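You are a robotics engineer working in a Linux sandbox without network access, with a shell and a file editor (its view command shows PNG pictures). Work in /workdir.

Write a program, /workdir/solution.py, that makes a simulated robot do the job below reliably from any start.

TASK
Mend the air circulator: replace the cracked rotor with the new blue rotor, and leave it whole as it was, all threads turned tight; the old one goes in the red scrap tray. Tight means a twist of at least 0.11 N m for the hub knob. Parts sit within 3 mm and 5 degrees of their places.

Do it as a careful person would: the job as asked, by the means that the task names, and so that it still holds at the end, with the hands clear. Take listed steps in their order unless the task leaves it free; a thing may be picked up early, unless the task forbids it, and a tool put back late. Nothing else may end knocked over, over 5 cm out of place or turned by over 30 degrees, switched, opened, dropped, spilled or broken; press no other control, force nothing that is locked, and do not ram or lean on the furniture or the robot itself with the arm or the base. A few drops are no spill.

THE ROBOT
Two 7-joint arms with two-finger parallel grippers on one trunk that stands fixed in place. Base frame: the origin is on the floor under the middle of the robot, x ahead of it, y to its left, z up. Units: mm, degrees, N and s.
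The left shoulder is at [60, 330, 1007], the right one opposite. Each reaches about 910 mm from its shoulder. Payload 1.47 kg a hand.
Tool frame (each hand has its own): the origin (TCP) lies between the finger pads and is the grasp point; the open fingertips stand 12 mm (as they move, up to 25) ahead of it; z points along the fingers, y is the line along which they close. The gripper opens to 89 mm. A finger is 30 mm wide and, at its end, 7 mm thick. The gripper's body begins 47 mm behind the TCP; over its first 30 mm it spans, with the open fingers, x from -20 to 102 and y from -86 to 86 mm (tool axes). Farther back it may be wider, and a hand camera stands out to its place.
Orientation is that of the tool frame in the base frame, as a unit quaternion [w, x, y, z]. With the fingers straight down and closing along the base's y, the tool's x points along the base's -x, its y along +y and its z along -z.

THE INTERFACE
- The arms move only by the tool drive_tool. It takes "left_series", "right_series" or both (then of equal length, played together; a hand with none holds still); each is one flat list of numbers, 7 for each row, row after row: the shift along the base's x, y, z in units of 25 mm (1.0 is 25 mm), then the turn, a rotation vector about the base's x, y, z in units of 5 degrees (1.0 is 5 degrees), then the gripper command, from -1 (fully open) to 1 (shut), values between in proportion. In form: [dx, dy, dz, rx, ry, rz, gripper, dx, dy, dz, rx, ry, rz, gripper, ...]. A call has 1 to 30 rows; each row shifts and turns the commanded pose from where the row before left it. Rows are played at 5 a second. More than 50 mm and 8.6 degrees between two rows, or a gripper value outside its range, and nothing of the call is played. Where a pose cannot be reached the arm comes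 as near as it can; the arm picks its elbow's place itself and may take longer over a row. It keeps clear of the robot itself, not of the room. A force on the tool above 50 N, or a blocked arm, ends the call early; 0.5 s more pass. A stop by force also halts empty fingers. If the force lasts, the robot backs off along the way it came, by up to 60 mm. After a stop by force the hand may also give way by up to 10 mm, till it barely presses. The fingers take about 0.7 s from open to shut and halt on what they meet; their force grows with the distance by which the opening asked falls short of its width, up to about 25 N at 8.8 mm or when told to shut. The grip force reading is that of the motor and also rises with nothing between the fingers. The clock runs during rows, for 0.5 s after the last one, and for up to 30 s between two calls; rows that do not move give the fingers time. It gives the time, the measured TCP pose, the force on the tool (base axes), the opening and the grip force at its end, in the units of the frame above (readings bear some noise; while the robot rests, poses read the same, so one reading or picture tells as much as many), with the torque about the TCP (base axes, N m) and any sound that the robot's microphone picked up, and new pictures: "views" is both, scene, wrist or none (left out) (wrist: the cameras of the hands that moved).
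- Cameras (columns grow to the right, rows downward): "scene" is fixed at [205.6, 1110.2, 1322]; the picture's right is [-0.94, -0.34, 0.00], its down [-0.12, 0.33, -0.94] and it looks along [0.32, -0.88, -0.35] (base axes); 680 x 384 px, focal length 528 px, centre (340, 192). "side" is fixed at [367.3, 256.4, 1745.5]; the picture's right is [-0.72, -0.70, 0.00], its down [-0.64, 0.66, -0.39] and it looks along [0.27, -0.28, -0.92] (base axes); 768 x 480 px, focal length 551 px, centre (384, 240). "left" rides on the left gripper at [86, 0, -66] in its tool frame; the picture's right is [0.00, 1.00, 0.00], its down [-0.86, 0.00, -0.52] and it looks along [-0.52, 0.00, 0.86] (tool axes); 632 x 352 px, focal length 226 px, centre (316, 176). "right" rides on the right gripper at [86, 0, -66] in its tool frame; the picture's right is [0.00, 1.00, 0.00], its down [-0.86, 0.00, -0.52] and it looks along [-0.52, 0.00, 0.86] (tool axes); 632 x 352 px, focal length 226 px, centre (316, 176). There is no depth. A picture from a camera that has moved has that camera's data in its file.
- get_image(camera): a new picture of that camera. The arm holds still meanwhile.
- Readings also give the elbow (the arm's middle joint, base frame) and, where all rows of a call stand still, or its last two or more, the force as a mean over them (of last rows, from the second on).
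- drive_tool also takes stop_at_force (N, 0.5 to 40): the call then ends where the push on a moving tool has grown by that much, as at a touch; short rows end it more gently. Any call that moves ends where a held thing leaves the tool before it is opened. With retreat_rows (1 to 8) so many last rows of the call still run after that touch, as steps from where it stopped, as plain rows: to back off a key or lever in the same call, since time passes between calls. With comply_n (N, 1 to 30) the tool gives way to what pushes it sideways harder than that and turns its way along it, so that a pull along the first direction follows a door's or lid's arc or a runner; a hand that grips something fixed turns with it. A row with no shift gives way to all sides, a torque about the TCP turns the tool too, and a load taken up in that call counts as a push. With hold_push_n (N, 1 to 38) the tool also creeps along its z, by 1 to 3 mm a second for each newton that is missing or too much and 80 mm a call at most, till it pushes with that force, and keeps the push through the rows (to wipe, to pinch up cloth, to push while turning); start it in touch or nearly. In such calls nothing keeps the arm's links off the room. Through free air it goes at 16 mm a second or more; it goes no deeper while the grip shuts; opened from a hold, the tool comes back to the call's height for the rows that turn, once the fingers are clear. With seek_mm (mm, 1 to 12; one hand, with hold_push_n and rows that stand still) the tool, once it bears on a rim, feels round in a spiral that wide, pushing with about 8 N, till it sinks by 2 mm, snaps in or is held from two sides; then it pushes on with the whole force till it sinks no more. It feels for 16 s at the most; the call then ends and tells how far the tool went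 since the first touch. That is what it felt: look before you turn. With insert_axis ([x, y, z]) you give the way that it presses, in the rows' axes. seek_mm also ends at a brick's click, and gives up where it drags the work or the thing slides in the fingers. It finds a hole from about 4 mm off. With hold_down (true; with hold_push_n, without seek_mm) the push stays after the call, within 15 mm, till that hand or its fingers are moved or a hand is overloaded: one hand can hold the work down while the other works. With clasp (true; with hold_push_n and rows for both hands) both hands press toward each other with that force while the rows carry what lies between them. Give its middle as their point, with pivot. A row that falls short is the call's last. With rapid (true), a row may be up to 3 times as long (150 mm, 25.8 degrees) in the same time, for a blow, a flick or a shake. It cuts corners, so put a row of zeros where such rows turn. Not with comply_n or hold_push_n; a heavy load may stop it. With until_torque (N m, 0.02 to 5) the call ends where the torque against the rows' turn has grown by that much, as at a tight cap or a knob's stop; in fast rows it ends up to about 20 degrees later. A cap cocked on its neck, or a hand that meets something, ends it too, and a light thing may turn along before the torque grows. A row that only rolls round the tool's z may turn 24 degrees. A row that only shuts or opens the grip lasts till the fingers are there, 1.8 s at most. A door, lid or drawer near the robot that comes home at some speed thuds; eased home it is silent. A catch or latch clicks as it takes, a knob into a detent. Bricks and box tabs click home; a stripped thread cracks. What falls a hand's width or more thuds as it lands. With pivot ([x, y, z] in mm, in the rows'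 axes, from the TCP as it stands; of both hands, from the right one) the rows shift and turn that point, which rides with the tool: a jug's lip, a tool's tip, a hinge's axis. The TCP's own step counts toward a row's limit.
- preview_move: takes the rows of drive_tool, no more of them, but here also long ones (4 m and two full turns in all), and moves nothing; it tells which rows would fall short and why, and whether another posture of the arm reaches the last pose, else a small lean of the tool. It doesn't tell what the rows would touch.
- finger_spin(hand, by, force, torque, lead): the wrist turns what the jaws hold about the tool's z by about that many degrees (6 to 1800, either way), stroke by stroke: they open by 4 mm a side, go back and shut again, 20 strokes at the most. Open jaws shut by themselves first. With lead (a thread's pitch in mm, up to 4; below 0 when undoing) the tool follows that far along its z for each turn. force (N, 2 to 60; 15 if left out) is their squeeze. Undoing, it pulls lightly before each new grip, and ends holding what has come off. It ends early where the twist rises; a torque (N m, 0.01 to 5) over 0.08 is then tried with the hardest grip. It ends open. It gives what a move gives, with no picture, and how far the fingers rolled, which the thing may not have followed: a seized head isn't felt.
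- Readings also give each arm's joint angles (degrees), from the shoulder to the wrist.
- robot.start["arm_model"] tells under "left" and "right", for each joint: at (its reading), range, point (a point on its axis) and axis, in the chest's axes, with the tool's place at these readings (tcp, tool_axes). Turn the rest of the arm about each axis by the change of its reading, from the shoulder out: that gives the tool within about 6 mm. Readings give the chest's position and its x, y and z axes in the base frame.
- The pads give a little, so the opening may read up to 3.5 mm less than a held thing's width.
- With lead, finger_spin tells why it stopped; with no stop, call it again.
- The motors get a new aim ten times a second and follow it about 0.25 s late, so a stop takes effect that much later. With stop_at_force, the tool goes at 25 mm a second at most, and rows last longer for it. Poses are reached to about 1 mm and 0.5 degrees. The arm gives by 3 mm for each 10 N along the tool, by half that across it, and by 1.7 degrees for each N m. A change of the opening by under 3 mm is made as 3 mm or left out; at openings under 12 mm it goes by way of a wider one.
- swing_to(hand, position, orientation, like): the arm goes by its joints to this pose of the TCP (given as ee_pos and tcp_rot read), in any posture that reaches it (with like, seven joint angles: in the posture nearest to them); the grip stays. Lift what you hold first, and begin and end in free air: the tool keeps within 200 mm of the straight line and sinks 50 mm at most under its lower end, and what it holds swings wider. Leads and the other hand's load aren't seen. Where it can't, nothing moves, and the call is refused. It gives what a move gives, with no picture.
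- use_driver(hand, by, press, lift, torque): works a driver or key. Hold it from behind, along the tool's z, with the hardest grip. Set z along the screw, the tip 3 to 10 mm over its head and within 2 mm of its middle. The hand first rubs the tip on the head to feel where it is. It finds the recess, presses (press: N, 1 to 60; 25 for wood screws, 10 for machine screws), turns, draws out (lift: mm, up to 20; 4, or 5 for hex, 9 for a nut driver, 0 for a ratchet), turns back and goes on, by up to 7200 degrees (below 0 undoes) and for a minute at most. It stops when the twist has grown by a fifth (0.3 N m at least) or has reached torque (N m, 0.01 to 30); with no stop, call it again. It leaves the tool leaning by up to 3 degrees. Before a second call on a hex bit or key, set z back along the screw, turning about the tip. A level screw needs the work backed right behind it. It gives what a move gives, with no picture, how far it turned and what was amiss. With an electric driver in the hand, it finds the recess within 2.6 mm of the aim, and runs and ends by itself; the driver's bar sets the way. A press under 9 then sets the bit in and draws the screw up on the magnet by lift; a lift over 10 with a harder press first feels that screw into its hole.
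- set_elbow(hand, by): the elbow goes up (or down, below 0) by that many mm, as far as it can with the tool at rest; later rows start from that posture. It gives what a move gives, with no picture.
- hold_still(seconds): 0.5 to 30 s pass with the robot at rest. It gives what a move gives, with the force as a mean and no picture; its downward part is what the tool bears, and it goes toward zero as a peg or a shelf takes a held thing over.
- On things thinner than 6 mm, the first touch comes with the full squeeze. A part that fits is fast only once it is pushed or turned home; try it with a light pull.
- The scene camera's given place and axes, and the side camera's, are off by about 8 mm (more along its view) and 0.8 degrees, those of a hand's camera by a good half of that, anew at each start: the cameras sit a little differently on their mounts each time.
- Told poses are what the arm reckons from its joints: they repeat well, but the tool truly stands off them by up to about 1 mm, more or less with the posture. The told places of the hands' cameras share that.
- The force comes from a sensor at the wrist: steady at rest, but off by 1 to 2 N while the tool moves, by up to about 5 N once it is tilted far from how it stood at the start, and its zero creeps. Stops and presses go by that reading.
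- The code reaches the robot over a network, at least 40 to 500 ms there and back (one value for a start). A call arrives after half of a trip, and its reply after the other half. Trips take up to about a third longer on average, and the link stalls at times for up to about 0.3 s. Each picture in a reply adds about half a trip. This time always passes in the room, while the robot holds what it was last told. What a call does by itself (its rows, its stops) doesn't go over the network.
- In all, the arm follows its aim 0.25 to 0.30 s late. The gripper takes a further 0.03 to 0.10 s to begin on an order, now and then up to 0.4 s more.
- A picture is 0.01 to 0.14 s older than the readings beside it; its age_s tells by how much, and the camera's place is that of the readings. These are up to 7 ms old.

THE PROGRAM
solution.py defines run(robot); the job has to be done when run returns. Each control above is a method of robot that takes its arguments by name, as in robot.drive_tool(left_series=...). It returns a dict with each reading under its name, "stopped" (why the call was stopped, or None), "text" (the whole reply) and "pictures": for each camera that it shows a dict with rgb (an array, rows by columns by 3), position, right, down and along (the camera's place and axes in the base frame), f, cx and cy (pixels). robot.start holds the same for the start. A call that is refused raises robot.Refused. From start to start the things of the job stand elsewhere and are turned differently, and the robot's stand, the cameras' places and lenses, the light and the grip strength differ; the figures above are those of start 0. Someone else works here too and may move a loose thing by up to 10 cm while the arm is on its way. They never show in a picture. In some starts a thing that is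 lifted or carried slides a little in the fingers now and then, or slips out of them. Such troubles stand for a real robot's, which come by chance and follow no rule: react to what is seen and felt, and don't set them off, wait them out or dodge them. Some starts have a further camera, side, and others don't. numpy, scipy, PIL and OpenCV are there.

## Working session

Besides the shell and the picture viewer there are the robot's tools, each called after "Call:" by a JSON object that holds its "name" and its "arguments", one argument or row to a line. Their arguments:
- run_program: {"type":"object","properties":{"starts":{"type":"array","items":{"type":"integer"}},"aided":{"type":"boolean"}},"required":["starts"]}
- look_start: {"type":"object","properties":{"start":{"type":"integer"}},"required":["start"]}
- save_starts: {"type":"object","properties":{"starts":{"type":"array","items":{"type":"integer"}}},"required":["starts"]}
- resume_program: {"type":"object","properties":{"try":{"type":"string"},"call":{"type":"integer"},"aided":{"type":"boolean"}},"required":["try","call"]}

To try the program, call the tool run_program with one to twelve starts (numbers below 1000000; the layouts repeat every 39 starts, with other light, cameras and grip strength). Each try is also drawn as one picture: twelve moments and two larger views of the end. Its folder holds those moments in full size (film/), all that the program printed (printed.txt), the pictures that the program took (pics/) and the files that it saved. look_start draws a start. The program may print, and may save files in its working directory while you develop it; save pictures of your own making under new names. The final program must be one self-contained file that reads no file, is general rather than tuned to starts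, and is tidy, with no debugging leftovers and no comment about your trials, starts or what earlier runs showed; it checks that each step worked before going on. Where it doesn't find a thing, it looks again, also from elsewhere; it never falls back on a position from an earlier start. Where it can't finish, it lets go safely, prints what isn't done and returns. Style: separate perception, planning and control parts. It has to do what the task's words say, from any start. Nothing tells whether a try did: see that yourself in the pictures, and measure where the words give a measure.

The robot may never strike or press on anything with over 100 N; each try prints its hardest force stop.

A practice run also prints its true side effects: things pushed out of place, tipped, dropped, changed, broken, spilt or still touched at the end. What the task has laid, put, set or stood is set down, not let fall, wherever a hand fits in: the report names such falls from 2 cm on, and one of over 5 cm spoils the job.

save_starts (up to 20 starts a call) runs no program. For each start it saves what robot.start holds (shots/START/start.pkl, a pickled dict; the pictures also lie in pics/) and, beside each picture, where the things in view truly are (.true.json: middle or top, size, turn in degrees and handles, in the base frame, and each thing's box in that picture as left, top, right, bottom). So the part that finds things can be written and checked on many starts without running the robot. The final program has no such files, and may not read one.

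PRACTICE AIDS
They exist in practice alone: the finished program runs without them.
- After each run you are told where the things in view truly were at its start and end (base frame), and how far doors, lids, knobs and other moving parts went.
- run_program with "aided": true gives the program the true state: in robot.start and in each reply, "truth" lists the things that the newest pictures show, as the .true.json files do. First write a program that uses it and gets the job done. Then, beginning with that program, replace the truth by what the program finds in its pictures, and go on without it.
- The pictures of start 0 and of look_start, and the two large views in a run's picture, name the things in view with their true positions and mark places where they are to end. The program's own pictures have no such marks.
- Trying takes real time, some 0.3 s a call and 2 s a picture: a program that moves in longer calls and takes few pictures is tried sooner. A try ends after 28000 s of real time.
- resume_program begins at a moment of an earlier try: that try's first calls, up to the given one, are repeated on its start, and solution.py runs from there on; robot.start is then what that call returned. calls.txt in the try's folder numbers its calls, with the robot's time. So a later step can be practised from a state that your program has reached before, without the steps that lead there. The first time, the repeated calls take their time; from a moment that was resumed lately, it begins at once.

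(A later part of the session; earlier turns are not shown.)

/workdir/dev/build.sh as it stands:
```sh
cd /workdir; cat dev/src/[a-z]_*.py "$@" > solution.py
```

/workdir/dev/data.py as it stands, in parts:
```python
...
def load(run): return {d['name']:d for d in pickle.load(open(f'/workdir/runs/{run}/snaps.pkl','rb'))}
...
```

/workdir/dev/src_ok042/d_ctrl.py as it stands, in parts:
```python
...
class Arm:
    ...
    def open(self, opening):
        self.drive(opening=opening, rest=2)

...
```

View /workdir/runs/044_start273/film.png

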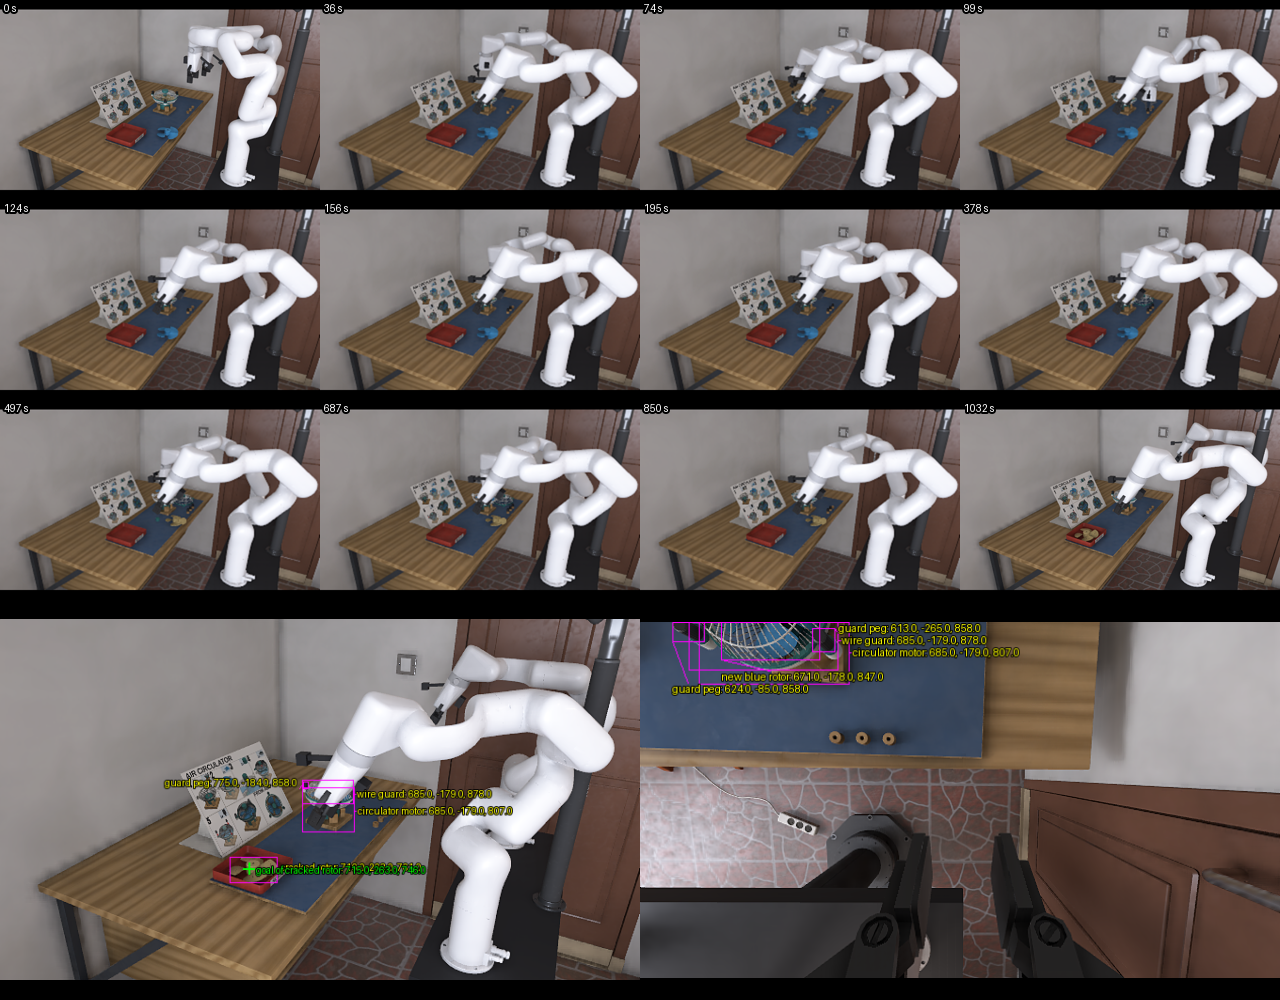

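```bash
cd /workdir/runs && python - <<'EOF'
import pickle
S=pickle.load(open('044_start273/snaps.pkl','rb'))
print([(d['name'],t['centre']) for d in S for t in d['truth'] if t['name']=='hub knob'][-2:])
S=pickle.load(open('044_start251/snaps.pkl','rb'))
print([(d['name'],t['centre'],t['yaw']) for d in S for t in d['truth'] if t['name']=='circulator motor'][8:22])
EOF
sed -n 57,98p 044_start251/log.txt | cut -c1-190
```

```text
[('48 see_held<set_down<scrap_rotor', [671.0, -178.0, 873.0]), ('49 land<set_down<scrap_rotor', [671.0, -178.0, 873.0])]
[('8 grasp<pick_up<take', [664.0, -140.0, 807.0], -139.0), ('9 see_held<stand_in_socket<take_out_pegs', [664.0, -140.0, 807.0], -139.0), ('10 grasp<pick_up<take', [664.0, -140.0, 807.0], -139.0), ('11 see_held<stand_in_socket<take_out_pegs', [663.0, -142.0, 807.0], -140.0), ('12 grasp<pick_up<take', [663.0, -142.0, 807.0], -140.0), ('13 see_held<stand_in_socket<take_out_pegs', [663.0, -143.0, 807.0], -139.0), ('14 grasp<pick_up<take', [663.0, -143.0, 807.0], -139.0), ('15 see_held<set_down<set_aside', [663.0, -143.0, 807.0], -139.0), ('16 land<set_down<set_aside', [663.0, -143.0, 807.0], -139.0), ('17 grasp<grip_knob<unscrew_knob', [663.0, -143.0, 807.0], -139.0), ('18 see_held<set_down<set_aside', [663.0, -143.0, 807.0], -139.0), ('19 land<set_down<set_aside', [663.0, -143.0, 807.0], -139.0), ('20 views_round<calibrate_near<pick_up', [663.0, -143.0, 807.0], -139.0), ('21 views_round<calibrate_near<pick_up', [663.0, -143.0, 807.0], -139.0)]
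 105.6 r drive<grasp<pick_up<take {'stop_at_force': 8} [718.7, -207.7, 905.4] [137.0, -10.0] F [0.0, -0.0, 0.0] w 30.9 
 105.6 LOOK 10 grasp<pick_up<take
 105.6    fit fan see<grasp 0.58/112 moved [0.5, 1.0, -0.1] 0.1 err [-0.9, -0.7, 0.4] yaw 0.2 tilt 0.0/0
 107.2 r drive<move<grasp<pick_up  [719.3, -206.3, 905.8] [137.0, -10.0] F [0.0, -0.0, -0.0] w 30.9 
 109.1 r drive<grasp<pick_up<take {'stop_at_force': 5} [719.3, -206.3, 884.9] [137.0, -10.0] F [0.0, -0.0, 0.0] w 30.9 
 110.4 r drive<shut<grasp<pick_up  [719.8, -205.9, 885.5] [137.0, -10.0] F [2.0, 1.0, 1.0] w 19.1 
 112.9 r drive<lift<pick_up<take {'stop_at_force': 16} [719.1, -206.3, 906.5] [137.0, -10.0] F [0.0, -0.0, -0.0] w 18.9 ['heard: pop']
 114.5 r drive<back_out<travel<arrive  [719.1, -206.7, 968.2] [137.0, -10.0] F [0.0, -0.0, 0.0] w 18.9 
 121.3 r drive<move<travel<arrive  [566.5, -264.7, 838.3] [-60.0, -10.0] F [0.0, 0.0, 0.0] w 18.9 
 123.2 r drive<move<travel<arrive  [566.6, -263.8, 839.2] [-60.0, -10.0] F [0.0, 0.0, -0.0] w 18.9 
 123.2 LOOK 11 see_held<stand_in_socket<take_out_pegs
 123.2    fit peg fit_held<see_held 0.30/13 moved [-0.1, -0.3, -0.1] 0.1 err [-0.4, 0.2, 0.6] tilt 0.1/1
 123.2    fit socket stand_in_socket<take_out_pegs 0.93/37 moved [-0.3, 0.6, -0.5] 0.0 
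 124.7 r drive<move<hover<stand_in_socket  [566.3, -263.8, 808.3] [-60.0, -10.0] F [0.0, 0.0, -0.0] w 18.9 
 126.0 r drive<move<insert<stand_in_socket  [565.9, -262.8, 806.1] [-60.0, -10.0] F [0.0, 0.0, -0.0] w 18.9 
 129.0 r drive<insert<stand_in_socket<take_out_pegs {'stop_at_force': 4} [566.5, -263.1, 787.4] [-60.0, -10.0] F [1.0, 0.0, 1.0] w 18.9 ['stopped in row 12 (right hand): TOUCH']
 131.3 r drive<press<insert<stand_in_socket {'hold_push_n': 8.0, 'comply_n': 2} [566.6, -263.2, 786.9] [-60.0, -10.0] F [-2.0, 0.0, 10.0] w 18.9 
 133.4 r drive<open<let_go<stand_in_socket  [566.4, -263.3, 787.3] [-60.0, -10.0] F [-0.0, 0.0, 0.0] w 30.9 
 134.7 r drive<move<let_go<stand_in_socket  [566.1, -263.5, 808.3] [-60.0, -10.0] F [-0.0, 0.0, -0.0] w 30.9 
 135.9 r drive<move<let_go<stand_in_socket  [566.7, -262.9, 813.3] [-60.0, -10.0] F [0.0, 0.0, -0.0] w 30.9 
 139.5 r drive<back_out<travel<grasp  [566.3, -263.4, 967.2] [-60.0, -10.0] F [-0.0, 0.0, -0.0] w 30.9 
 142.8 r drive<move<travel<grasp  [552.3, -150.2, 937.0] [17.0, -0.0] F [0.0, 0.0, -0.0] w 30.9 
 145.1 r drive<grasp<pick_up<take {'stop_at_force': 8} [552.2, -150.0, 906.0] [17.0, -0.0] F [0.0, -0.0, -0.0] w 30.9 
 145.1 LOOK 12 grasp<pick_up<take
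 145.1    fit fan see<grasp 0.46/104 moved [-0.1, -1.5, -0.0] 0.5 err [0.1, -0.2, 0.4] yaw 1.7 tilt 0.0/0
 146.7 r drive<move<grasp<pick_up  [551.9, -152.5, 906.2] [17.0, -0.0] F [0.0, 0.0, -0.0] w 30.9 
 148.6 r drive<grasp<pick_up<take {'stop_at_force': 5} [552.7, -153.2, 885.8] [17.0, -0.0] F [0.0, 0.0, 0.0] w 30.9 
 149.8 r drive<shut<grasp<pick_up  [551.6, -150.4, 885.6] [17.0, -0.0] F [-1.0, 3.0, 0.0] w 18.9 
 151.5 r drive<lift<pick_up<take {'stop_at_force': 16} [552.3, -152.8, 907.6] [17.0, -0.0] F [0.0, -0.0, -0.0] w 18.9 ['heard: pop']
 153.0 r drive<back_out<travel<arrive  [553.0, -155.2, 968.0] [17.0, -0.0] F [0.0, 0.0, -0.0] w 18.9 
 156.3 r drive<move<travel<arrive  [566.1, -312.8, 838.6] [-0.0, 0.0] F [0.0, -0.0, -0.0] w 18.9 
 157.6 r drive<move<travel<arrive  [565.6, -310.9, 838.7] [0.0, -0.0] F [0.0, -0.0, -0.0] w 18.9 
 157.6 LOOK 13 see_held<stand_in_socket<take_out_pegs
 157.6    fit peg fit_held<see_held 0.42/18 moved [-0.1, -0.2, 0.0] 0.1 err [-1.2, -0.2, 0.4] tilt 0.6/1
 157.6    fit socket stand_in_socket<take_out_pegs 0.92/36 moved [-0.2, 0.2, -0.4] 0.0 
 159.1 r drive<move<hover<stand_in_socket  [564.5, -310.3, 809.0] [0.0, -0.0] F [0.0, 0.0, -0.0] w 18.9 
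 160.4 r drive<move<insert<stand_in_socket  [565.3, -311.3, 807.5] [0.0, -0.0] F [0.0, -0.0, -0.0] w 18.9 
 161.7 r drive<move<insert<stand_in_socket  [565.7, -310.0, 806.3] [-0.0, 0.0] F [0.0, 0.0, -0.0] w 18.9 
 164.8 r drive<insert<stand_in_socket<take_out_pegs {'stop_at_force': 4} [565.3, -310.0, 787.4] [-0.0, 0.0] F [0.0, -0.0, 0.0] w 18.9 ['stopped in row 12 (right hand): TOUCH']
 166.1 r drive<open<let_go<stand_in_socket  [565.2, -310.0, 787.4] [-0.0, 0.0] F [0.0, -0.0, 0.0] w 30.9 
 167.3 r drive<move<let_go<stand_in_socket  [565.0, -309.4, 813.7] [-0.0, 0.0] F [0.0, 0.0, -0.0] w 30.9 
 167.3 ===== take off the guard
```

```bash
cd /workdir/dev && export OMP_NUM_THREADS=1 OPENBLAS_NUM_THREADS=1 && timeout 570 python mock.py 'range(39)' x | cut -c1-220; cd /workdir && sh dev/build.sh && awk 'length>108{print FILENAME": "FNR": "length}' solution.py; python -m pyflakes solution.py 2>&1 | head; wc -l solution.py; grep -n "open(\|pickle\|truth\|TODO" solution.py | grep -v "\.open(\|def open" 
```

```text
7 sec:r-42/0.0 >S0.6 fir:r-42/0.0 >S0.4 thi:r-17/0.3 >BED0.8 gua:r0/0.0 >[71,76]0.0 kno:r0/0.0 >[115,-79]0.1 old:l0/0.0 >[73,334]0.2 new:r0/0.4 >F0.0 kno:r0/0.1 >F0.0 gua:r0/0.0 >F0.0 thi:r60/0.6 >F0.0 thi:r-10/0.0 >F0.3
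13 thi:r-42/0.1 >S0.4 sec:r-42/0.1 >S0.3 fir:r0/0.2 >BED0.6 gua:r8/0.1 >[,70,-365]0.4 kno:r0/0.0 >[46,-63]0.1 old:r0/0.0 >[-69,,0]0.0 new:r8/0.0 >F0.1 kno:r0/0.1 >F0.0 gua:r8/0.4 >F0.1 fir:r60/0.4 >F0.1 fir:r0/0.1 >F0.2 
15 sec:r-42/0.1 >S1.1 thi:r-42/0.1 >S0.5 fir:r10/0.0 >BED0.3 gua:r14/0.1 >[,41,-366]0.6 kno:r0/0.0 >[-115,-380]0.1 old:r0/0.0 >[-115,,0]0.0 new:r8/0.3 >F0.0 kno:r0/0.1 >F0.0 gua:r14/0.6 >F0.1 fir:r60/0.3 >F0.1 fir:r10/0.
18 thi:r-42/0.0 >S0.1 fir:r-17/0.0 >S0.1 sec:r-30/0.3 >BED0.4 gua:r0/0.0 >[-28,-350]0.1 kno:r0/0.0 >[115,-206]0.0 old:l0/0.0 >[69,335]0.1 new:r0/0.0 >F0.0 kno:r0/0.0 >F0.0 gua:r0/0.1 >F0.0 fir:r-17/0.1 >F0.0 sec:r60/0.2 
24 thi:r-17/0.2 >S0.2 sec:r0/0.1 >S0.2 fir:r-10/0.1 >BED0.4 gua:r0/0.0 >[,14,-335]0.0 kno:r0/0.0 >[-115,,48]0.0 old:l8/0.1 >[72,335]0.0 new:r14/0.2 >F0.1 kno:r0/0.0 >F0.0 gua:r0/0.0 >F0.0 sec:r0/0.2 >F0.1 fir:r60/0.2 >S0
36 thi:r-42/0.1 >S0.6 sec:r-30/0.1 >S0.3 fir:r0/0.1 >BED0.6 gua:r8/0.0 >[,70,-365]0.4 kno:r0/0.0 >[-115,-380]0.2 old:r0/0.0 >[-23,16]0.0 new:r8/0.0 >F0.0 kno:r0/0.2 >F0.0 gua:r8/0.4 >F0.0 fir:r60/0.4 >F0.1 fir:r0/0.1 >F0
python3.13: No module named pyflakes
2601 solution.py
```

```bash
cd /workdir && cat dev/src/b_see.py
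```

```text
# ======================================================================================
# Perception: pictures and colours
# ======================================================================================

BOARD_TINT = vec(0.19, 0.16)   # log(G / R) and log(B / G) of the board in white light


def ramp(value, zero, one):
    return np.clip((value - zero) / (one - zero), 0, 1)


# How much a pixel is of each colour, from log(G / R), log(B / G) and the log of its
# brightness against the board.
COLOURS = {
    "board": lambda a, b, v: ramp(b, -0.12, 0.04) * ramp(a, 0.55, 0.4) * ramp(a, -0.3, -0.1),
    "teal": lambda a, b, v: ramp(a, 0.15, 0.42) * ramp(b, 0.13, 0.03),
    "blue": lambda a, b, v: np.maximum(ramp(a, 0.28, 0.48) * ramp(b, 0.04, 0.12) * ramp(v, -0.1, 0.2),
                                       ramp(v, 0.5, 0.8) * ramp(b, 0.0, 0.05)),
    "shaded blue": lambda a, b, v: ramp(a, 0.28, 0.48) * ramp(b, 0.04, 0.12),
    "tan": lambda a, b, v: ramp(b, -0.12, -0.3) * ramp(a - 0.45 * b, -0.04, 0.005),
    "wood": lambda a, b, v: ramp(b, -0.1, -0.3) * ramp(a, -0.7, -0.55),
    "red": lambda a, b, v: ramp(a, -0.35, -0.6) * ramp(b, -0.35, -0.25),
    "white": lambda a, b, v: ramp(v, 0.25, 0.65) * ramp(abs(b + 0.05), 0.25, 0.15)
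    * ramp(abs(a), 0.3, 0.18),
    "black": lambda a, b, v: ramp(a + b, 0.27, 0.1) * ramp(a + b, -0.55, -0.35) * ramp(v, 0.55, 0.3),
    "shiny teal": lambda a, b, v: ramp(a - b, 0.12, 0.42) * ramp(a, 0.05, 0.15),
}


class Camera:
    """What is known about a hand camera: how it sits on its mount, and its colour cast."""

    def __init__(self):
        self.mount = np.zeros(6)
        self.cast = np.zeros(2)
        self.calibrated = False


class View:
    """A picture of a hand camera."""

    def __init__(self, picture, camera, tool, opening):
        self.camera, self.tool = camera, tool
        self.rgb = cv2.GaussianBlur(picture["rgb"].astype(np.float32), (0, 0), 0.6)
        self.logs = np.log(self.rgb + 2)
        axes = np.array([picture[name] for name in ("right", "down", "along")]).T
        self.told = Frame(np.array(picture["position"], float),
                          Rotation.from_matrix(axes).as_matrix())
        self.focal, self.centre = picture["f"], vec(picture["cx"], picture["cy"]) - 0.5
        self.maps = {}
        self.clear = np.ones(self.rgb.shape[:2], np.float32)
        self.clear[:3] = self.clear[-20:] = self.clear[:, :3] = self.clear[:, -3:] = 0
        for corners in box_corners(*hand_boxes(opening)[:2])[:10]:
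            self.cover(tool.point(corners))

    def cover(self, points):
        """Leave out the part of the picture that a thing with these points hides."""
        hull = cv2.convexHull(self.project(points).astype(np.float32))
        hull = np.clip(hull, -2000, 2000).astype(np.int32)
        cv2.fillConvexPoly(self.clear, hull, 0)
        cv2.polylines(self.clear, [hull], True, 0, 5)

    def eye(self, mount=None):
        mount = self.camera.mount if mount is None else mount
        return self.told.carry(Frame(mount[:3], rotation(mount[3:])))

    def project(self, points, mount=None):
        local = self.eye(mount).local(points)
        return self.centre + self.focal * local[..., :2] / np.maximum(local[..., 2:], 1.0)

    def tints(self):
        return np.diff(self.logs, axis=2) - self.camera.cast.astype(np.float32)

    def colour(self, name):
        if "logs" not in self.maps:
            tints, green = self.tints(), self.logs[..., 1]
            board = green[(norm(tints - BOARD_TINT) < 0.13) & (self.clear > 0)]
            usual = np.log(78.0)
            level = np.clip(np.median(board), usual - 0.5, usual + 0.5) if board.size > 3000 else usual
            self.maps["logs"] = tints[..., 0], tints[..., 1], green - level
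        if name not in self.maps:
            self.maps[name] = COLOURS[name](*self.maps["logs"]).astype(np.float32)
        return self.maps[name]

    def balance(self, board):
        """Take the camera's colour cast from how the board looks in this picture."""
        grid = np.mgrid[-150:151:15, -420:421:15, 0:1].reshape(3, -1).T
        pixels = self.project(board.point(grid))[None]
        tints = sample(np.diff(self.logs, axis=2), pixels)[sample(self.clear, pixels) > 0.99]
        bluer = tints[tints.sum(axis=1) > np.percentile(tints.sum(axis=1), 25)]
        self.camera.cast = np.median(bluer, axis=0) - BOARD_TINT
        self.maps.clear()


def sample(image, pixels):
    """The image at a 2-D array of pixels; 0 outside of it."""
    pixels = np.clip(pixels, -9, 9999).astype(np.float32)
    return cv2.remap(image, pixels[..., 0], pixels[..., 1], cv2.INTER_LINEAR)


# ======================================================================================
# Perception: the outlines of things
# ======================================================================================

# A convex piece of a thing. Its outline is an edge with `inside` on its inner side and,
# if given, `outside` on its outer side.
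Piece = namedtuple("Piece", "points inside outside", defaults=(None,))
Edges = namedtuple("Edges", "view points normals pixels tried")


def round_piece(centre, profile, inside, outside=None):
    rings = [ring(centre + z * UP, r, 96 if r > 40 else 40) for r, z in profile]
    return Piece(np.vstack(rings), inside, outside)


def placed(pieces, frame):
    return [piece._replace(points=frame.point(piece.points)) for piece in pieces]


BLADE = np.array([(24.8, -12.6, 3.9), (38.4, -21.3, 4.2), (49.0, -25.0, 4.5), (60.6, -24.7, 5.0),
                  (68.0, -15.9, 6.7), (71.9, -3.4, 8.8), (71.8, 10.6, 10.9), (67.7, 26.1, 13.4),
                  (59.3, 38.9, 15.9), (46.3, 46.9, 18.0), (38.9, 38.7, 18.0), (22.6, 12.1, 19.1)])


def rotor_pieces(colour):
    return ([round_piece(ORIGIN, [(HUB_RADIUS, 0), (HUB_RADIUS, HUB_HEIGHT - 1.4)], colour),
             round_piece(ORIGIN, [(BORE_RADIUS, HUB_HEIGHT)], None, colour)]
            + [Piece(BLADE @ turned(90 * k).T, colour) for k in range(4)])


def socket_piece(centre):
    return round_piece(centre, [(SOCKET_RADIUS, 0), (SOCKET_RADIUS, SOCKET_HEIGHT)], "wood")


PIECES = {
    "board": [Piece(np.array([(x * BOARD_HALF[0], y * BOARD_HALF[1], 0)
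                              for x in (-1, 1) for y in (-1, 1)]), "board", "wood")],
    "tray": [Piece(box_corners(vec(-TRAY_HALF, -TRAY_HALF, 0)[None],
                               vec(TRAY_HALF, TRAY_HALF, TRAY_HEIGHT)[None])[0], "red")],
    "socket": [socket_piece(ORIGIN)],
    "sockets": [socket_piece(vec(0, SOCKET_SPACING * k, 0)) for k in (-1, 0, 1)],
    "guard": [round_piece(ORIGIN, [(BOSS_RADIUS, BOSS_FOOT), (BOSS_RADIUS, GUARD_HEIGHT)], "teal"),
              round_piece(ORIGIN, [(RIM_RADIUS, 0), (RIM_RADIUS, RIM_HEIGHT)], "teal")]
    + [round_piece(lug, [(LUG_RADIUS, 0), (LUG_RADIUS, RIM_HEIGHT)], "teal") for lug in LUGS],
    "motor": [round_piece(ORIGIN, [(RIM_RADIUS, 102), (RIM_RADIUS, GUARD_SEAT)], "white")]
    + [round_piece(lug, [(LUG_RADIUS, 96), (LUG_RADIUS, GUARD_SEAT)], "white") for lug in LUGS],
    "peg": [round_piece(ORIGIN, [(PEG_RADIUS, -0.5), (PEG_RADIUS, PEG_HEAD - 0.2)], "black"),
            round_piece(ORIGIN, [(SHANK_RADIUS, -PEG_SHANK), (SHANK_RADIUS, 0)], "black")],
    "knob": [round_piece(ORIGIN, [(KNOB_RADIUS, 0), (KNOB_RADIUS, 18.5), (11, KNOB_HEIGHT)], "shiny teal")],
    "new rotor": rotor_pieces("blue"),
    "old rotor": rotor_pieces("tan"),
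}


def pieces_of(name):
    return PIECES.get(name) or PIECES[kind_of(name)]


def core_of(name):
    """The middle of the piece by which a part is held."""
    return pieces_of(name)[0].points.mean(axis=0)


def fan_pieces(fitted):
    """What shows best of the circulator with these parts on it."""
    if "guard" not in fitted:
        return PIECES["motor"]
    return placed(PIECES["guard"], fitted["guard"]) + [
        piece for name in PEGS if name in fitted for piece in placed(PIECES["peg"][:1], fitted[name])]


def outline(view, piece, frame):
    """Points along a piece's outline: on the thing, in the picture, and the outward normals."""
    pixels = view.project(frame.point(piece.points))
    order = cv2.convexHull(np.clip(pixels, -1e4, 1e4).astype(np.float32), returnPoints=False)[:, 0]
    order = np.append(order, order[0])
    sides = np.diff(pixels[order], axis=0)
    way = np.append(0, np.cumsum(norm(sides)))
    along = np.linspace(0, way[-1], int(np.clip(way[-1] / 2.5, 16, 200)), endpoint=False)
    side = np.clip(np.searchsorted(way, along, "right") - 1, 0, len(sides) - 1)
    points = np.stack([np.interp(along, way, piece.points[order, k]) for k in range(3)], axis=1)
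    normals = sides[side] @ [[0, -1], [1, 0]] / (norm(sides[side])[:, None] + 1e-9)
    pixels = view.project(frame.point(points))
    seen = sample(view.clear, pixels[None])[0] > 0.99
    return points[seen], pixels[seen], normals[seen]


def edge_likeness(view, piece, inner, outer):
    """How well the colours at the inner and outer pixels suit this piece's edge."""
    if piece.inside is None:
        darker = sample(view.logs[..., 1], outer) - sample(view.logs[..., 1], inner)
        return sample(view.colour(piece.outside), outer) * ramp(darker, 0.15, 0.5)
    inside = view.colour(piece.inside)
    outside = (sample(view.colour(piece.outside), outer) if piece.outside
               else 1 - sample(inside, outer))
    return sample(inside, inner) * outside * sample(view.clear, outer)


def best_shift(view, pieces, frame, reach):
    """The shift in the picture, up to `reach` pixels, at which the outlines suit it best."""
    steps = np.arange(-reach, reach + 0.1, 1.0 if reach < 8 else 1.5)
    shifts = np.stack(np.meshgrid(steps, steps), axis=-1).reshape(-1, 1, 2)
    score = -0.001 * norm(shifts[:, 0])
    for piece in pieces:
        _, pixels, normals = outline(view, piece, frame)
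        if len(pixels):
            inner, outer = pixels - 1.5 * normals, pixels + 1.5 * normals
            likeness = edge_likeness(view, piece, inner + shifts, outer + shifts)
            score = score + likeness.sum(axis=1) / np.sqrt(len(pixels))
    return score.max(), shifts[score.argmax(), 0]


def find_edges(view, pieces, frame, span, shift=0.0):
    """Where the picture shows the outlines, within `span` pixels of where they should be."""
    steps = np.arange(-span - 2, span + 2.01, 0.25)
    found, tried = [(np.zeros((0, 3)), np.zeros((0, 2)), np.zeros((0, 2)))], 0
    for piece in pieces:
        points, pixels, normals = outline(view, piece, frame)
        if not len(points):
            continue
        across = (pixels + shift)[:, None] + steps[:, None] * normals[:, None]
        colours = sample(view.rgb, across)
        slope = norm(colours[:, 11:-5] - colours[:, 5:-11])
        likeness = edge_likeness(view, piece, across[:, 1:-15], across[:, 15:-1])
        peak = (slope[:, 1:-1] >= slope[:, :-2]) & (slope[:, 1:-1] > slope[:, 2:])
        strength = peak * slope[:, 1:-1] * likeness[:, 1:-1] * (likeness[:, 1:-1] > 0.2)
        rows, best = np.arange(len(points)), strength.argmax(axis=1) + 1
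        before, at, after = (slope[rows, best + k] for k in (-1, 0, 1))
        offset = steps[best + 8] + 0.125 * (before - after) / np.minimum(before - 2 * at + after, -1e-6)
        good = strength.max(axis=1) > 1 + 0.045 * colours.mean(axis=(1, 2))
        found.append((points[good], normals[good], (pixels + shift + offset[:, None] * normals)[good]))
        tried += len(points)
    return Edges(view, *(np.vstack(part) for part in zip(*found)), tried)


def misfit(edges, frame, mount=None):
    """How many pixels each edge lies off the outline of a thing at `frame`."""
    off = edges.pixels - edges.view.project(frame.point(edges.points), mount)
    return (off * edges.normals).sum(axis=1)


def tamed(misses, scale):
    """Misfits as residuals in which stray edges count little."""
    return np.sign(misses) * scale * np.sqrt(np.log1p((misses / scale) ** 2)) / 0.6


# ======================================================================================
# Perception: fitting and finding things
# ======================================================================================

# `share` is the part of the visible outline that the picture bears out, `count` the
# number of such edge points.
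Fit = namedtuple("Fit", "frame share count")
RESTING = vec(20, 20, 0.6, 0.02, 0.02, 10)
WELL_KNOWN = vec(1.5, 1.5, 1.5, 0.02, 0.02, 0.02)
NARROWING = ((3.5, 1.5), (2.0, 0.7), (1.5, 0.4))


def refine(views, pieces, guess, spread, about=None, shift=0.0):
    """Draw a thing's outlines to the edges near them. Gives a fit for each picture."""
    def misses(change):
        return [misfit(e, guess.nudged(change, about)) for e in edges]

    change = np.zeros(6)
    for span, scale in NARROWING:
        edges = [find_edges(view, pieces, guess.nudged(change, about), span, shift) for view in views]
        change = least_squares(lambda c: np.append(tamed(np.concatenate(misses(c)), scale), c / spread),
                               change, max_nfev=15).x
        shift = 0.0
    counts = [int((abs(miss) < 0.8).sum()) for miss in misses(change)]
    return [Fit(guess.nudged(change, about), count / max(e.tried, 1), count)
            for count, e in zip(counts, edges)]


def fit(view, pieces, guess, reach=4.0, spread=RESTING, about=None):
    """Fit a thing's outlines to a picture. It may be `reach` mm from the guess; `spread`
    tells how freely it shifts along and turns about each axis of `about`."""
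    distance = norm(guess.point(pieces[0].points.mean(axis=0)) - view.eye().p)
    _, shift = best_shift(view, pieces, guess, min(reach * view.focal / distance, 24))
    return refine([view], pieces, guess, spread, about, shift)[0]


def sound(found, share=0.33):
    """Whether the picture bears a fit out."""
    return found.share > share and found.count >= 10


def weight(found):
    return found.share * found.count


def fit_near(view, pieces, guess, reach):
    """Like fit; where that is not convincing, it starts anew from places round the guess."""
    fits = [fit(view, pieces, guess, reach)]
    if reach > 4 and not sound(fits[0], 0.5):
        fits += [fit(view, pieces, guess._replace(p=p), reach) for p in ring(guess.p, reach, 6)]
    return max(fits, key=weight)


def fit_any(view, pieces, guesses, reach):
    """Fit a thing that is near one of these guesses."""
    distance = norm(guesses[0].point(pieces[0].points.mean(axis=0)) - view.eye().p)
    pixels = min(reach * view.focal / distance, 10)
    return fit(view, pieces, max(guesses, key=lambda g: best_shift(view, pieces, g, pixels)[0]), reach)


def fit_held(view, name, held):
    """Fit a part that sits in the hand about as `held` says, or has slid out a little."""
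    pieces, pinch = pieces_of(name), view.tool.carry(PINCH)
    spread = vec(2, 0.4, 0.4, 0.3, 1.5, 5) if name in LARGE else vec(1, 0.2, 0.4, 0.02, 0.5, 0.02)
    fits = []
    for slid in (0,) if name in PEGS else (0, 4, 8):
        guess = view.tool.carry(held._replace(p=held.p + slid * UP))
        fits.append(fit(view, pieces, guess, 4, spread, pinch))
        if name in LARGE:   # it may have twisted farther than one fit goes
            fits.append(fit(view, pieces, fits[-1].frame, 2, 2 * spread, pinch))
        if sound(max(fits, key=weight)):
            break
    return max(fits, key=weight)


def fit_shown(view, name, guess, pinch):
    """Fit a part that the other hand holds out. It may have swung about the `pinch`, and its
    face is in the shade."""
    pieces = rotor_pieces("shaded blue") if name == "new rotor" else pieces_of(name)
    swings = itertools.product(range(-36, 37, 4), range(-15, 16, 5))
    guesses = [guess.nudged(vec(0, 0, 0, x, y, 0), pinch) for x, y in swings]
    scores = [best_shift(view, pieces, swung, 5)[0] for swung in guesses]
    fits = [fit(view, pieces, guesses[index], 5, 5) for index in np.argsort(scores)[-4:]]
    return max((fit(view, pieces, found.frame, 2, 5) for found in fits), key=weight)


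def plan_map(view, image, frame, half, step):
    """The image laid on the plane of `frame`, and the points of that plane."""
    grid = np.mgrid[-half[0]:half[0] + 1:step, -half[1]:half[1] + 1:step, 0:1]
    points = frame.point(np.moveaxis(grid[..., 0], 0, -1))
    pixels = view.project(points)
    return sample(image * view.clear, pixels), sample(view.clear, pixels), points


# For a rough search: colour, height, the radii between which it shows, and those of a
# ring that is free of it.
BLOBS = {
    "guard": ("teal", 52, (0, 19), (29, 37)),
    "motor": ("white", 106, (82, 89), (94, 101)),
    "knob": ("teal", 14, (0, 11), (21, 27)),
    "new rotor": ("blue", 14, (0, 66), (78, 88)),
    "old rotor": ("tan", 14, (0, 66), (78, 88)),
    "socket": ("wood", 10, (0, 9), (17, 22)),
    "tray": ("red", 16, (0, 80), (135, 150)),
}


def blobs(view, kind, area, half, count=3):
    """The likeliest places of a thing that stands on the plane of `area`."""
    colour, height, inner, outer = BLOBS[kind]
    step = 2 if outer[1] < 110 else 4
    area = area._replace(p=area.p + height * UP)
    image, _, points = plan_map(view, view.colour(colour), area, np.add(half, outer[1]), step)
    radius = norm(np.moveaxis(np.mgrid[-outer[1]:outer[1] + 1:step, -outer[1]:outer[1] + 1:step], 0, -1))
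    plus, minus = (((low <= radius) & (radius <= high)).astype(np.float32) for low, high in (inner, outer))
    score = cv2.filter2D(image, -1, plus / plus.sum() - minus / minus.sum())
    score[(abs(area.local(points)[..., :2]) > half).any(axis=-1)] = 0
    peaks = np.argwhere((score == ndimage.maximum_filter(score, 21)) & (score > 0.2))
    peaks = sorted(map(tuple, peaks), key=lambda peak: -score[peak])[:count]
    return [points[peak] - height * UP for peak in peaks]


def find_fan(view, fitted, board, yaw):
    """The circulator anywhere on the board, its turn counted nearest to `yaw`."""
    kind, height = ("guard", GUARD_SEAT) if "guard" in fitted else ("motor", 0.0)
    return [fit_any(view, fan_pieces(fitted),
                    [upright(spot - height * UP, yaw + turn) for turn in range(-60, 60, 4)], 6)
            for spot in blobs(view, kind, board._replace(p=board.p + height * UP), BOARD_HALF)]


def find_loose(view, name, board, yaw):
    """A thing that stands anywhere on the board, its turn counted nearest to `yaw`."""
    period = 90 if name == "tray" else PARTS[kind_of(name)].period or 1
    turns = yaw + np.arange(-period / 2, period / 2, 5)
    return [fit_any(view, pieces_of(name), [upright(spot, turn) for turn in turns], 6)
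            for spot in blobs(view, name, board, np.add(BOARD_HALF, 100))]


def find_sockets(views, board):
    """The middle of the row of three peg sockets along the board's edge; or None."""
    spots = [fit(view, PIECES["socket"], upright(spot)) for view in views
             for spot in blobs(view, "socket", board, np.subtract(BOARD_HALF, 14), 6)]
    spots = np.array([spot.frame.p for spot in spots if spot.share > 0.6]).reshape(-1, 3)
    step = SOCKET_SPACING * board.axes[:, 1]
    for middle in spots:
        if all(norm(spots - middle - k * step).min() < 8 for k in (-1, 1)):
            return upright(middle, board.yaw)
    return None


def find_board(views):
    """The job board, as the large blue oblong on the table; None if there is none."""
    step, best = 8, (0.0, None)
    grid = abs(np.moveaxis(np.mgrid[-200:201:step, -464:465:step], 0, -1)) - BOARD_HALF
    beyond = grid.max(axis=-1)
    plus, minus = ((low < beyond) & (beyond < high) for low, high in ((-45, -6), (6, 30)))
    for height, yaw in itertools.product(range(660, 841, 12), range(-12, 13, 3)):
        area = upright(vec(560, 0, height), yaw)
        maps = [plan_map(view, view.logs[..., 2] - view.logs[..., 0], area, (520, 760), step)
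                for view in views]
        blue, seen = (sum(m[k] for m in maps) for k in (0, 1))
        means = []
        for band in (plus, minus):
            band = band.astype(np.float32) / band.sum()
            means.append(cv2.filter2D(blue, -1, band, borderType=cv2.BORDER_CONSTANT)
                         / np.maximum(cv2.filter2D(seen, -1, band, borderType=cv2.BORDER_CONSTANT),
                                      0.6 * len(views)))
        score = means[0] - means[1]
        peak = np.unravel_index(score.argmax(), score.shape)
        if score[peak] > max(best[0], 0.3):
            best = score[peak], upright(maps[0][2][peak], yaw)
    return best[1]


def calibrate(camera, sightings, things, height_spread):
    """Adjust a camera's mount and the frames of resting things to several pictures.
    `things` are (pieces, frame) pairs, `sightings` (view, index of a thing) pairs.
    Gives the frames and, for each sighting, the share of its outline that fits."""
    views = list({id(view): view for view, _ in sightings}.values())
    spread = np.concatenate([[5, 5, 5, 0.6, 0.6, 0.6, height_spread], np.tile([20, 20, 10], len(things)),
                             np.full(3 * len(views), 0.25)])
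    state = np.append(camera.mount, np.zeros(len(spread) - 6))

    def frame_in(state, view, index):
        x, y, yaw = state[7 + 3 * index:][:3]
        sway = 0 if view is None else state[7 + 3 * (len(things) + views.index(view)):][:3]
        return things[index][1].nudged(np.append(vec(x, y, state[6]) + sway, yaw * UP))

    def misses(state):
        return [misfit(e, frame_in(state, *s), state[:6]) for e, s in zip(edges, sightings)]

    for reach, (span, scale) in zip((13, 4, 0, 0), NARROWING[:1] + NARROWING):
        edges = []
        for view, index in sightings:
            pieces, frame = things[index][0], frame_in(state, view, index)
            edges.append(find_edges(view, pieces, frame, span, best_shift(view, pieces, frame, reach)[1]))
        state = least_squares(lambda s: np.append(tamed(np.concatenate(misses(s)), scale), s / spread),
                              state, x_scale=spread, max_nfev=12).x
        camera.mount = state[:6]
    shares = [(abs(miss) < 0.8).sum() / max(e.tried, 1) for miss, e in zip(misses(state), edges)]
    return [frame_in(state, None, index) for index in range(len(things))], shares


# ======================================================================================
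# Perception: parts that have fallen, and may lie any way
# ======================================================================================

GOOD_VIEWS = 3   # a fallen part has to show in so many of the pictures


def body_of(pieces):
    """Points that lie just within the coloured pieces of a part."""
    points = []
    for piece in pieces:
        if piece.inside:
            inward = piece.points.mean(axis=0) - piece.points
            within = piece.points + 2.5 * inward / norm(inward)[:, None]
            points.append(within[::4 if len(within) > 20 else 1])
    return np.vstack(points)


def agreement(views, images, points):
    """For each row of points, the images' mean at them, over the views in which it is highest."""
    means = [sample(image, view.project(points)).mean(axis=1) for view, image in zip(views, images)]
    return np.sort(means, axis=0)[-GOOD_VIEWS:].mean(axis=0)


def solid_spots(views, colour, radius, near, vacant):
    """Clouds of vacant points round `near` that the pictures show in the middle of a patch of
    this colour and about this radius, the likeliest first."""
    images = []
    for view in views:
        size = radius * view.focal / norm(near - view.eye().p)
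        core, surround = (cv2.GaussianBlur(view.colour(colour), (0, 0), k * size) for k in (0.5, 3))
        images.append((core - 0.7 * surround) * view.clear)
    step = 4 if radius < 15 else 7
    grid = near + np.moveaxis(np.mgrid[-240:241:step, -240:241:step, 1:190:step], 0, -1)
    score = np.array([agreement(views, images, sheet.reshape(-1, 1, 3)) for sheet in grid]).ravel()
    points = grid.reshape(-1, 3)
    score -= norm(points - near) / 2000
    likely = score > 0.1
    likely[likely] = vacant(points[likely])
    points, score = points[likely], score[likely]
    while len(points):
        aside = norm((points - points[score.argmax()])[:, :2])
        yield points[(aside < radius / 2) & (score > 0.6 * score.max())]
        points, score = points[aside > 1.2 * radius], score[aside > 1.2 * radius]


def match_body(views, colour, body, spots, tilts):
    """Frames that bring a body's points onto the rims of its colour in the pictures: a list
    for each spot, the best first. One climber for each spot and tilt tries random steps that
    get ever shorter."""
    gaps = [ndimage.distance_transform_edt(~patch)
            + 0.5 * np.maximum(ndimage.distance_transform_edt(patch) - 3, 0)
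            for patch in (view.colour(colour) > 0.4 for view in views)]
    chance, size, climbers = np.random.default_rng(0), norm(body).max(), len(spots) * len(tilts)
    points = np.vstack([chance.choice(spot, 200 * len(tilts)) for spot in spots])
    angles = chance.uniform(0, 360, points.shape)
    angles[:, 1] = np.tile(np.repeat(tilts, 200), len(spots))
    turns = Rotation.from_euler("zxz", angles, degrees=True)
    for blur in np.geomspace(size / 6, 1.5, 25):
        images = [np.where(view.clear > 0, np.exp(-gap / blur), 0.3).astype(np.float32)
                  for view, gap in zip(views, gaps)]
        bodies = points[:, None] + body @ turns.as_matrix().transpose(0, 2, 1)
        score = agreement(views, images, bodies).reshape(climbers, -1)
        best = np.arange(climbers) * score.shape[1] + score.argmax(axis=1)
        frames = [Frame(*pair) for pair in zip(points[best], turns[best].as_matrix())]
        steps = chance.normal(size=(2, climbers, 24, 3)) * np.linspace(0, blur, 24)[:, None]
        points = (points[best, None] + 0.6 * steps[0]).reshape(-1, 3)
        turns = Rotation.from_rotvec(2 * steps[1].reshape(-1, 3) / size) * turns[np.repeat(best, 24)]
    ranks = np.argsort(-score.max(axis=1).reshape(len(spots), -1))
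    return [[frames[k * len(tilts) + rank] for rank in row] for k, row in enumerate(ranks)]


def fit_in_all(views, pieces, frame, spread):
    """A thing's fit to several pictures, as the best of them bear it out."""
    for _ in range(2):
        fits = refine(views, pieces, frame, spread)
        frame = fits[0].frame
    fits = sorted(fits, key=weight)[-GOOD_VIEWS:]
    return Fit(frame, np.mean([one.share for one in fits]), sum(one.count for one in fits))


def find_fallen(views, name, near, vacant):
    """Fits of a part that lies any way on or over the board round the point `near`.
    `vacant` tells the points at which it can be."""
    pieces, core, large = pieces_of(name), core_of(name), name in LARGE
    radius, height = (BOSS_RADIUS, RIM_HEIGHT) if name == "guard" else PARTS[kind_of(name)][:2]
    spots = solid_spots(views, pieces[0].inside, radius, near, vacant)
    spots = list(itertools.islice(spots, 2 if large else 10))
    if not spots:
        return []
    tilts = np.linspace(0, 70, 50) if large else np.linspace(0, 180, 7)
    guesses = []
    for frames in match_body(views, pieces[0].inside, body_of(pieces) - core, spots, tilts):
        for frame in (frame._replace(p=frame.point(-core)) for frame in frames[:8 if large else 2]):
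            if all(norm(frame.p - other.p) > 8 or frame.relate(other).tilt > 20 for other in guesses):
                guesses += [frame, overturned(frame, height)]
    fits = (fit_in_all(views, pieces, frame, 10.0) for frame in guesses)
    return [found for found in fits if vacant(found.frame.point(core))]
```

```bash
cd /workdir && python - <<'EOF'
import ast,re,collections
src=open('solution.py').read(); t=ast.parse(src)
words=collections.Counter(re.findall(r'[A-Za-z_]\w*',src))
names=[n.name for n in ast.walk(t) if isinstance(n,(ast.FunctionDef,ast.ClassDef))]+[n.id for n in ast.walk(t) if isinstance(n,ast.Name) and isinstance(n.ctx,ast.Store)]
print('used once:',sorted({n for n in names if words[n]==1}))
for f in ast.walk(t):
    if isinstance(f,ast.FunctionDef):
        st={n.id for n in ast.walk(f) if isinstance(n,ast.Name) and isinstance(n.ctx,ast.Store)}; ld={n.id for n in ast.walk(f) if isinstance(n,ast.Name) and isinstance(n.ctx,ast.Load)}
        if st-ld-{'_'}: print(f.name,st-ld-{'_'})
EOF
rm -rf dev/src_ok044; cp -r dev/src dev/src_ok044; sh dev/build.sh; tail -8 solution.py; md5sum solution.py
```

```text
used once: []

def run(robot):
    job = Job(robot)
    steps = job.steps()
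    while steps and job.attempt(*steps[0]):
        steps.pop(0)
    job.finish()
    print("Not done: " + "; ".join(title for title, _ in steps) if steps else "The circulator is mended.")
c29dbdd79fe3bf6474c9f5549f51781c  solution.py
```

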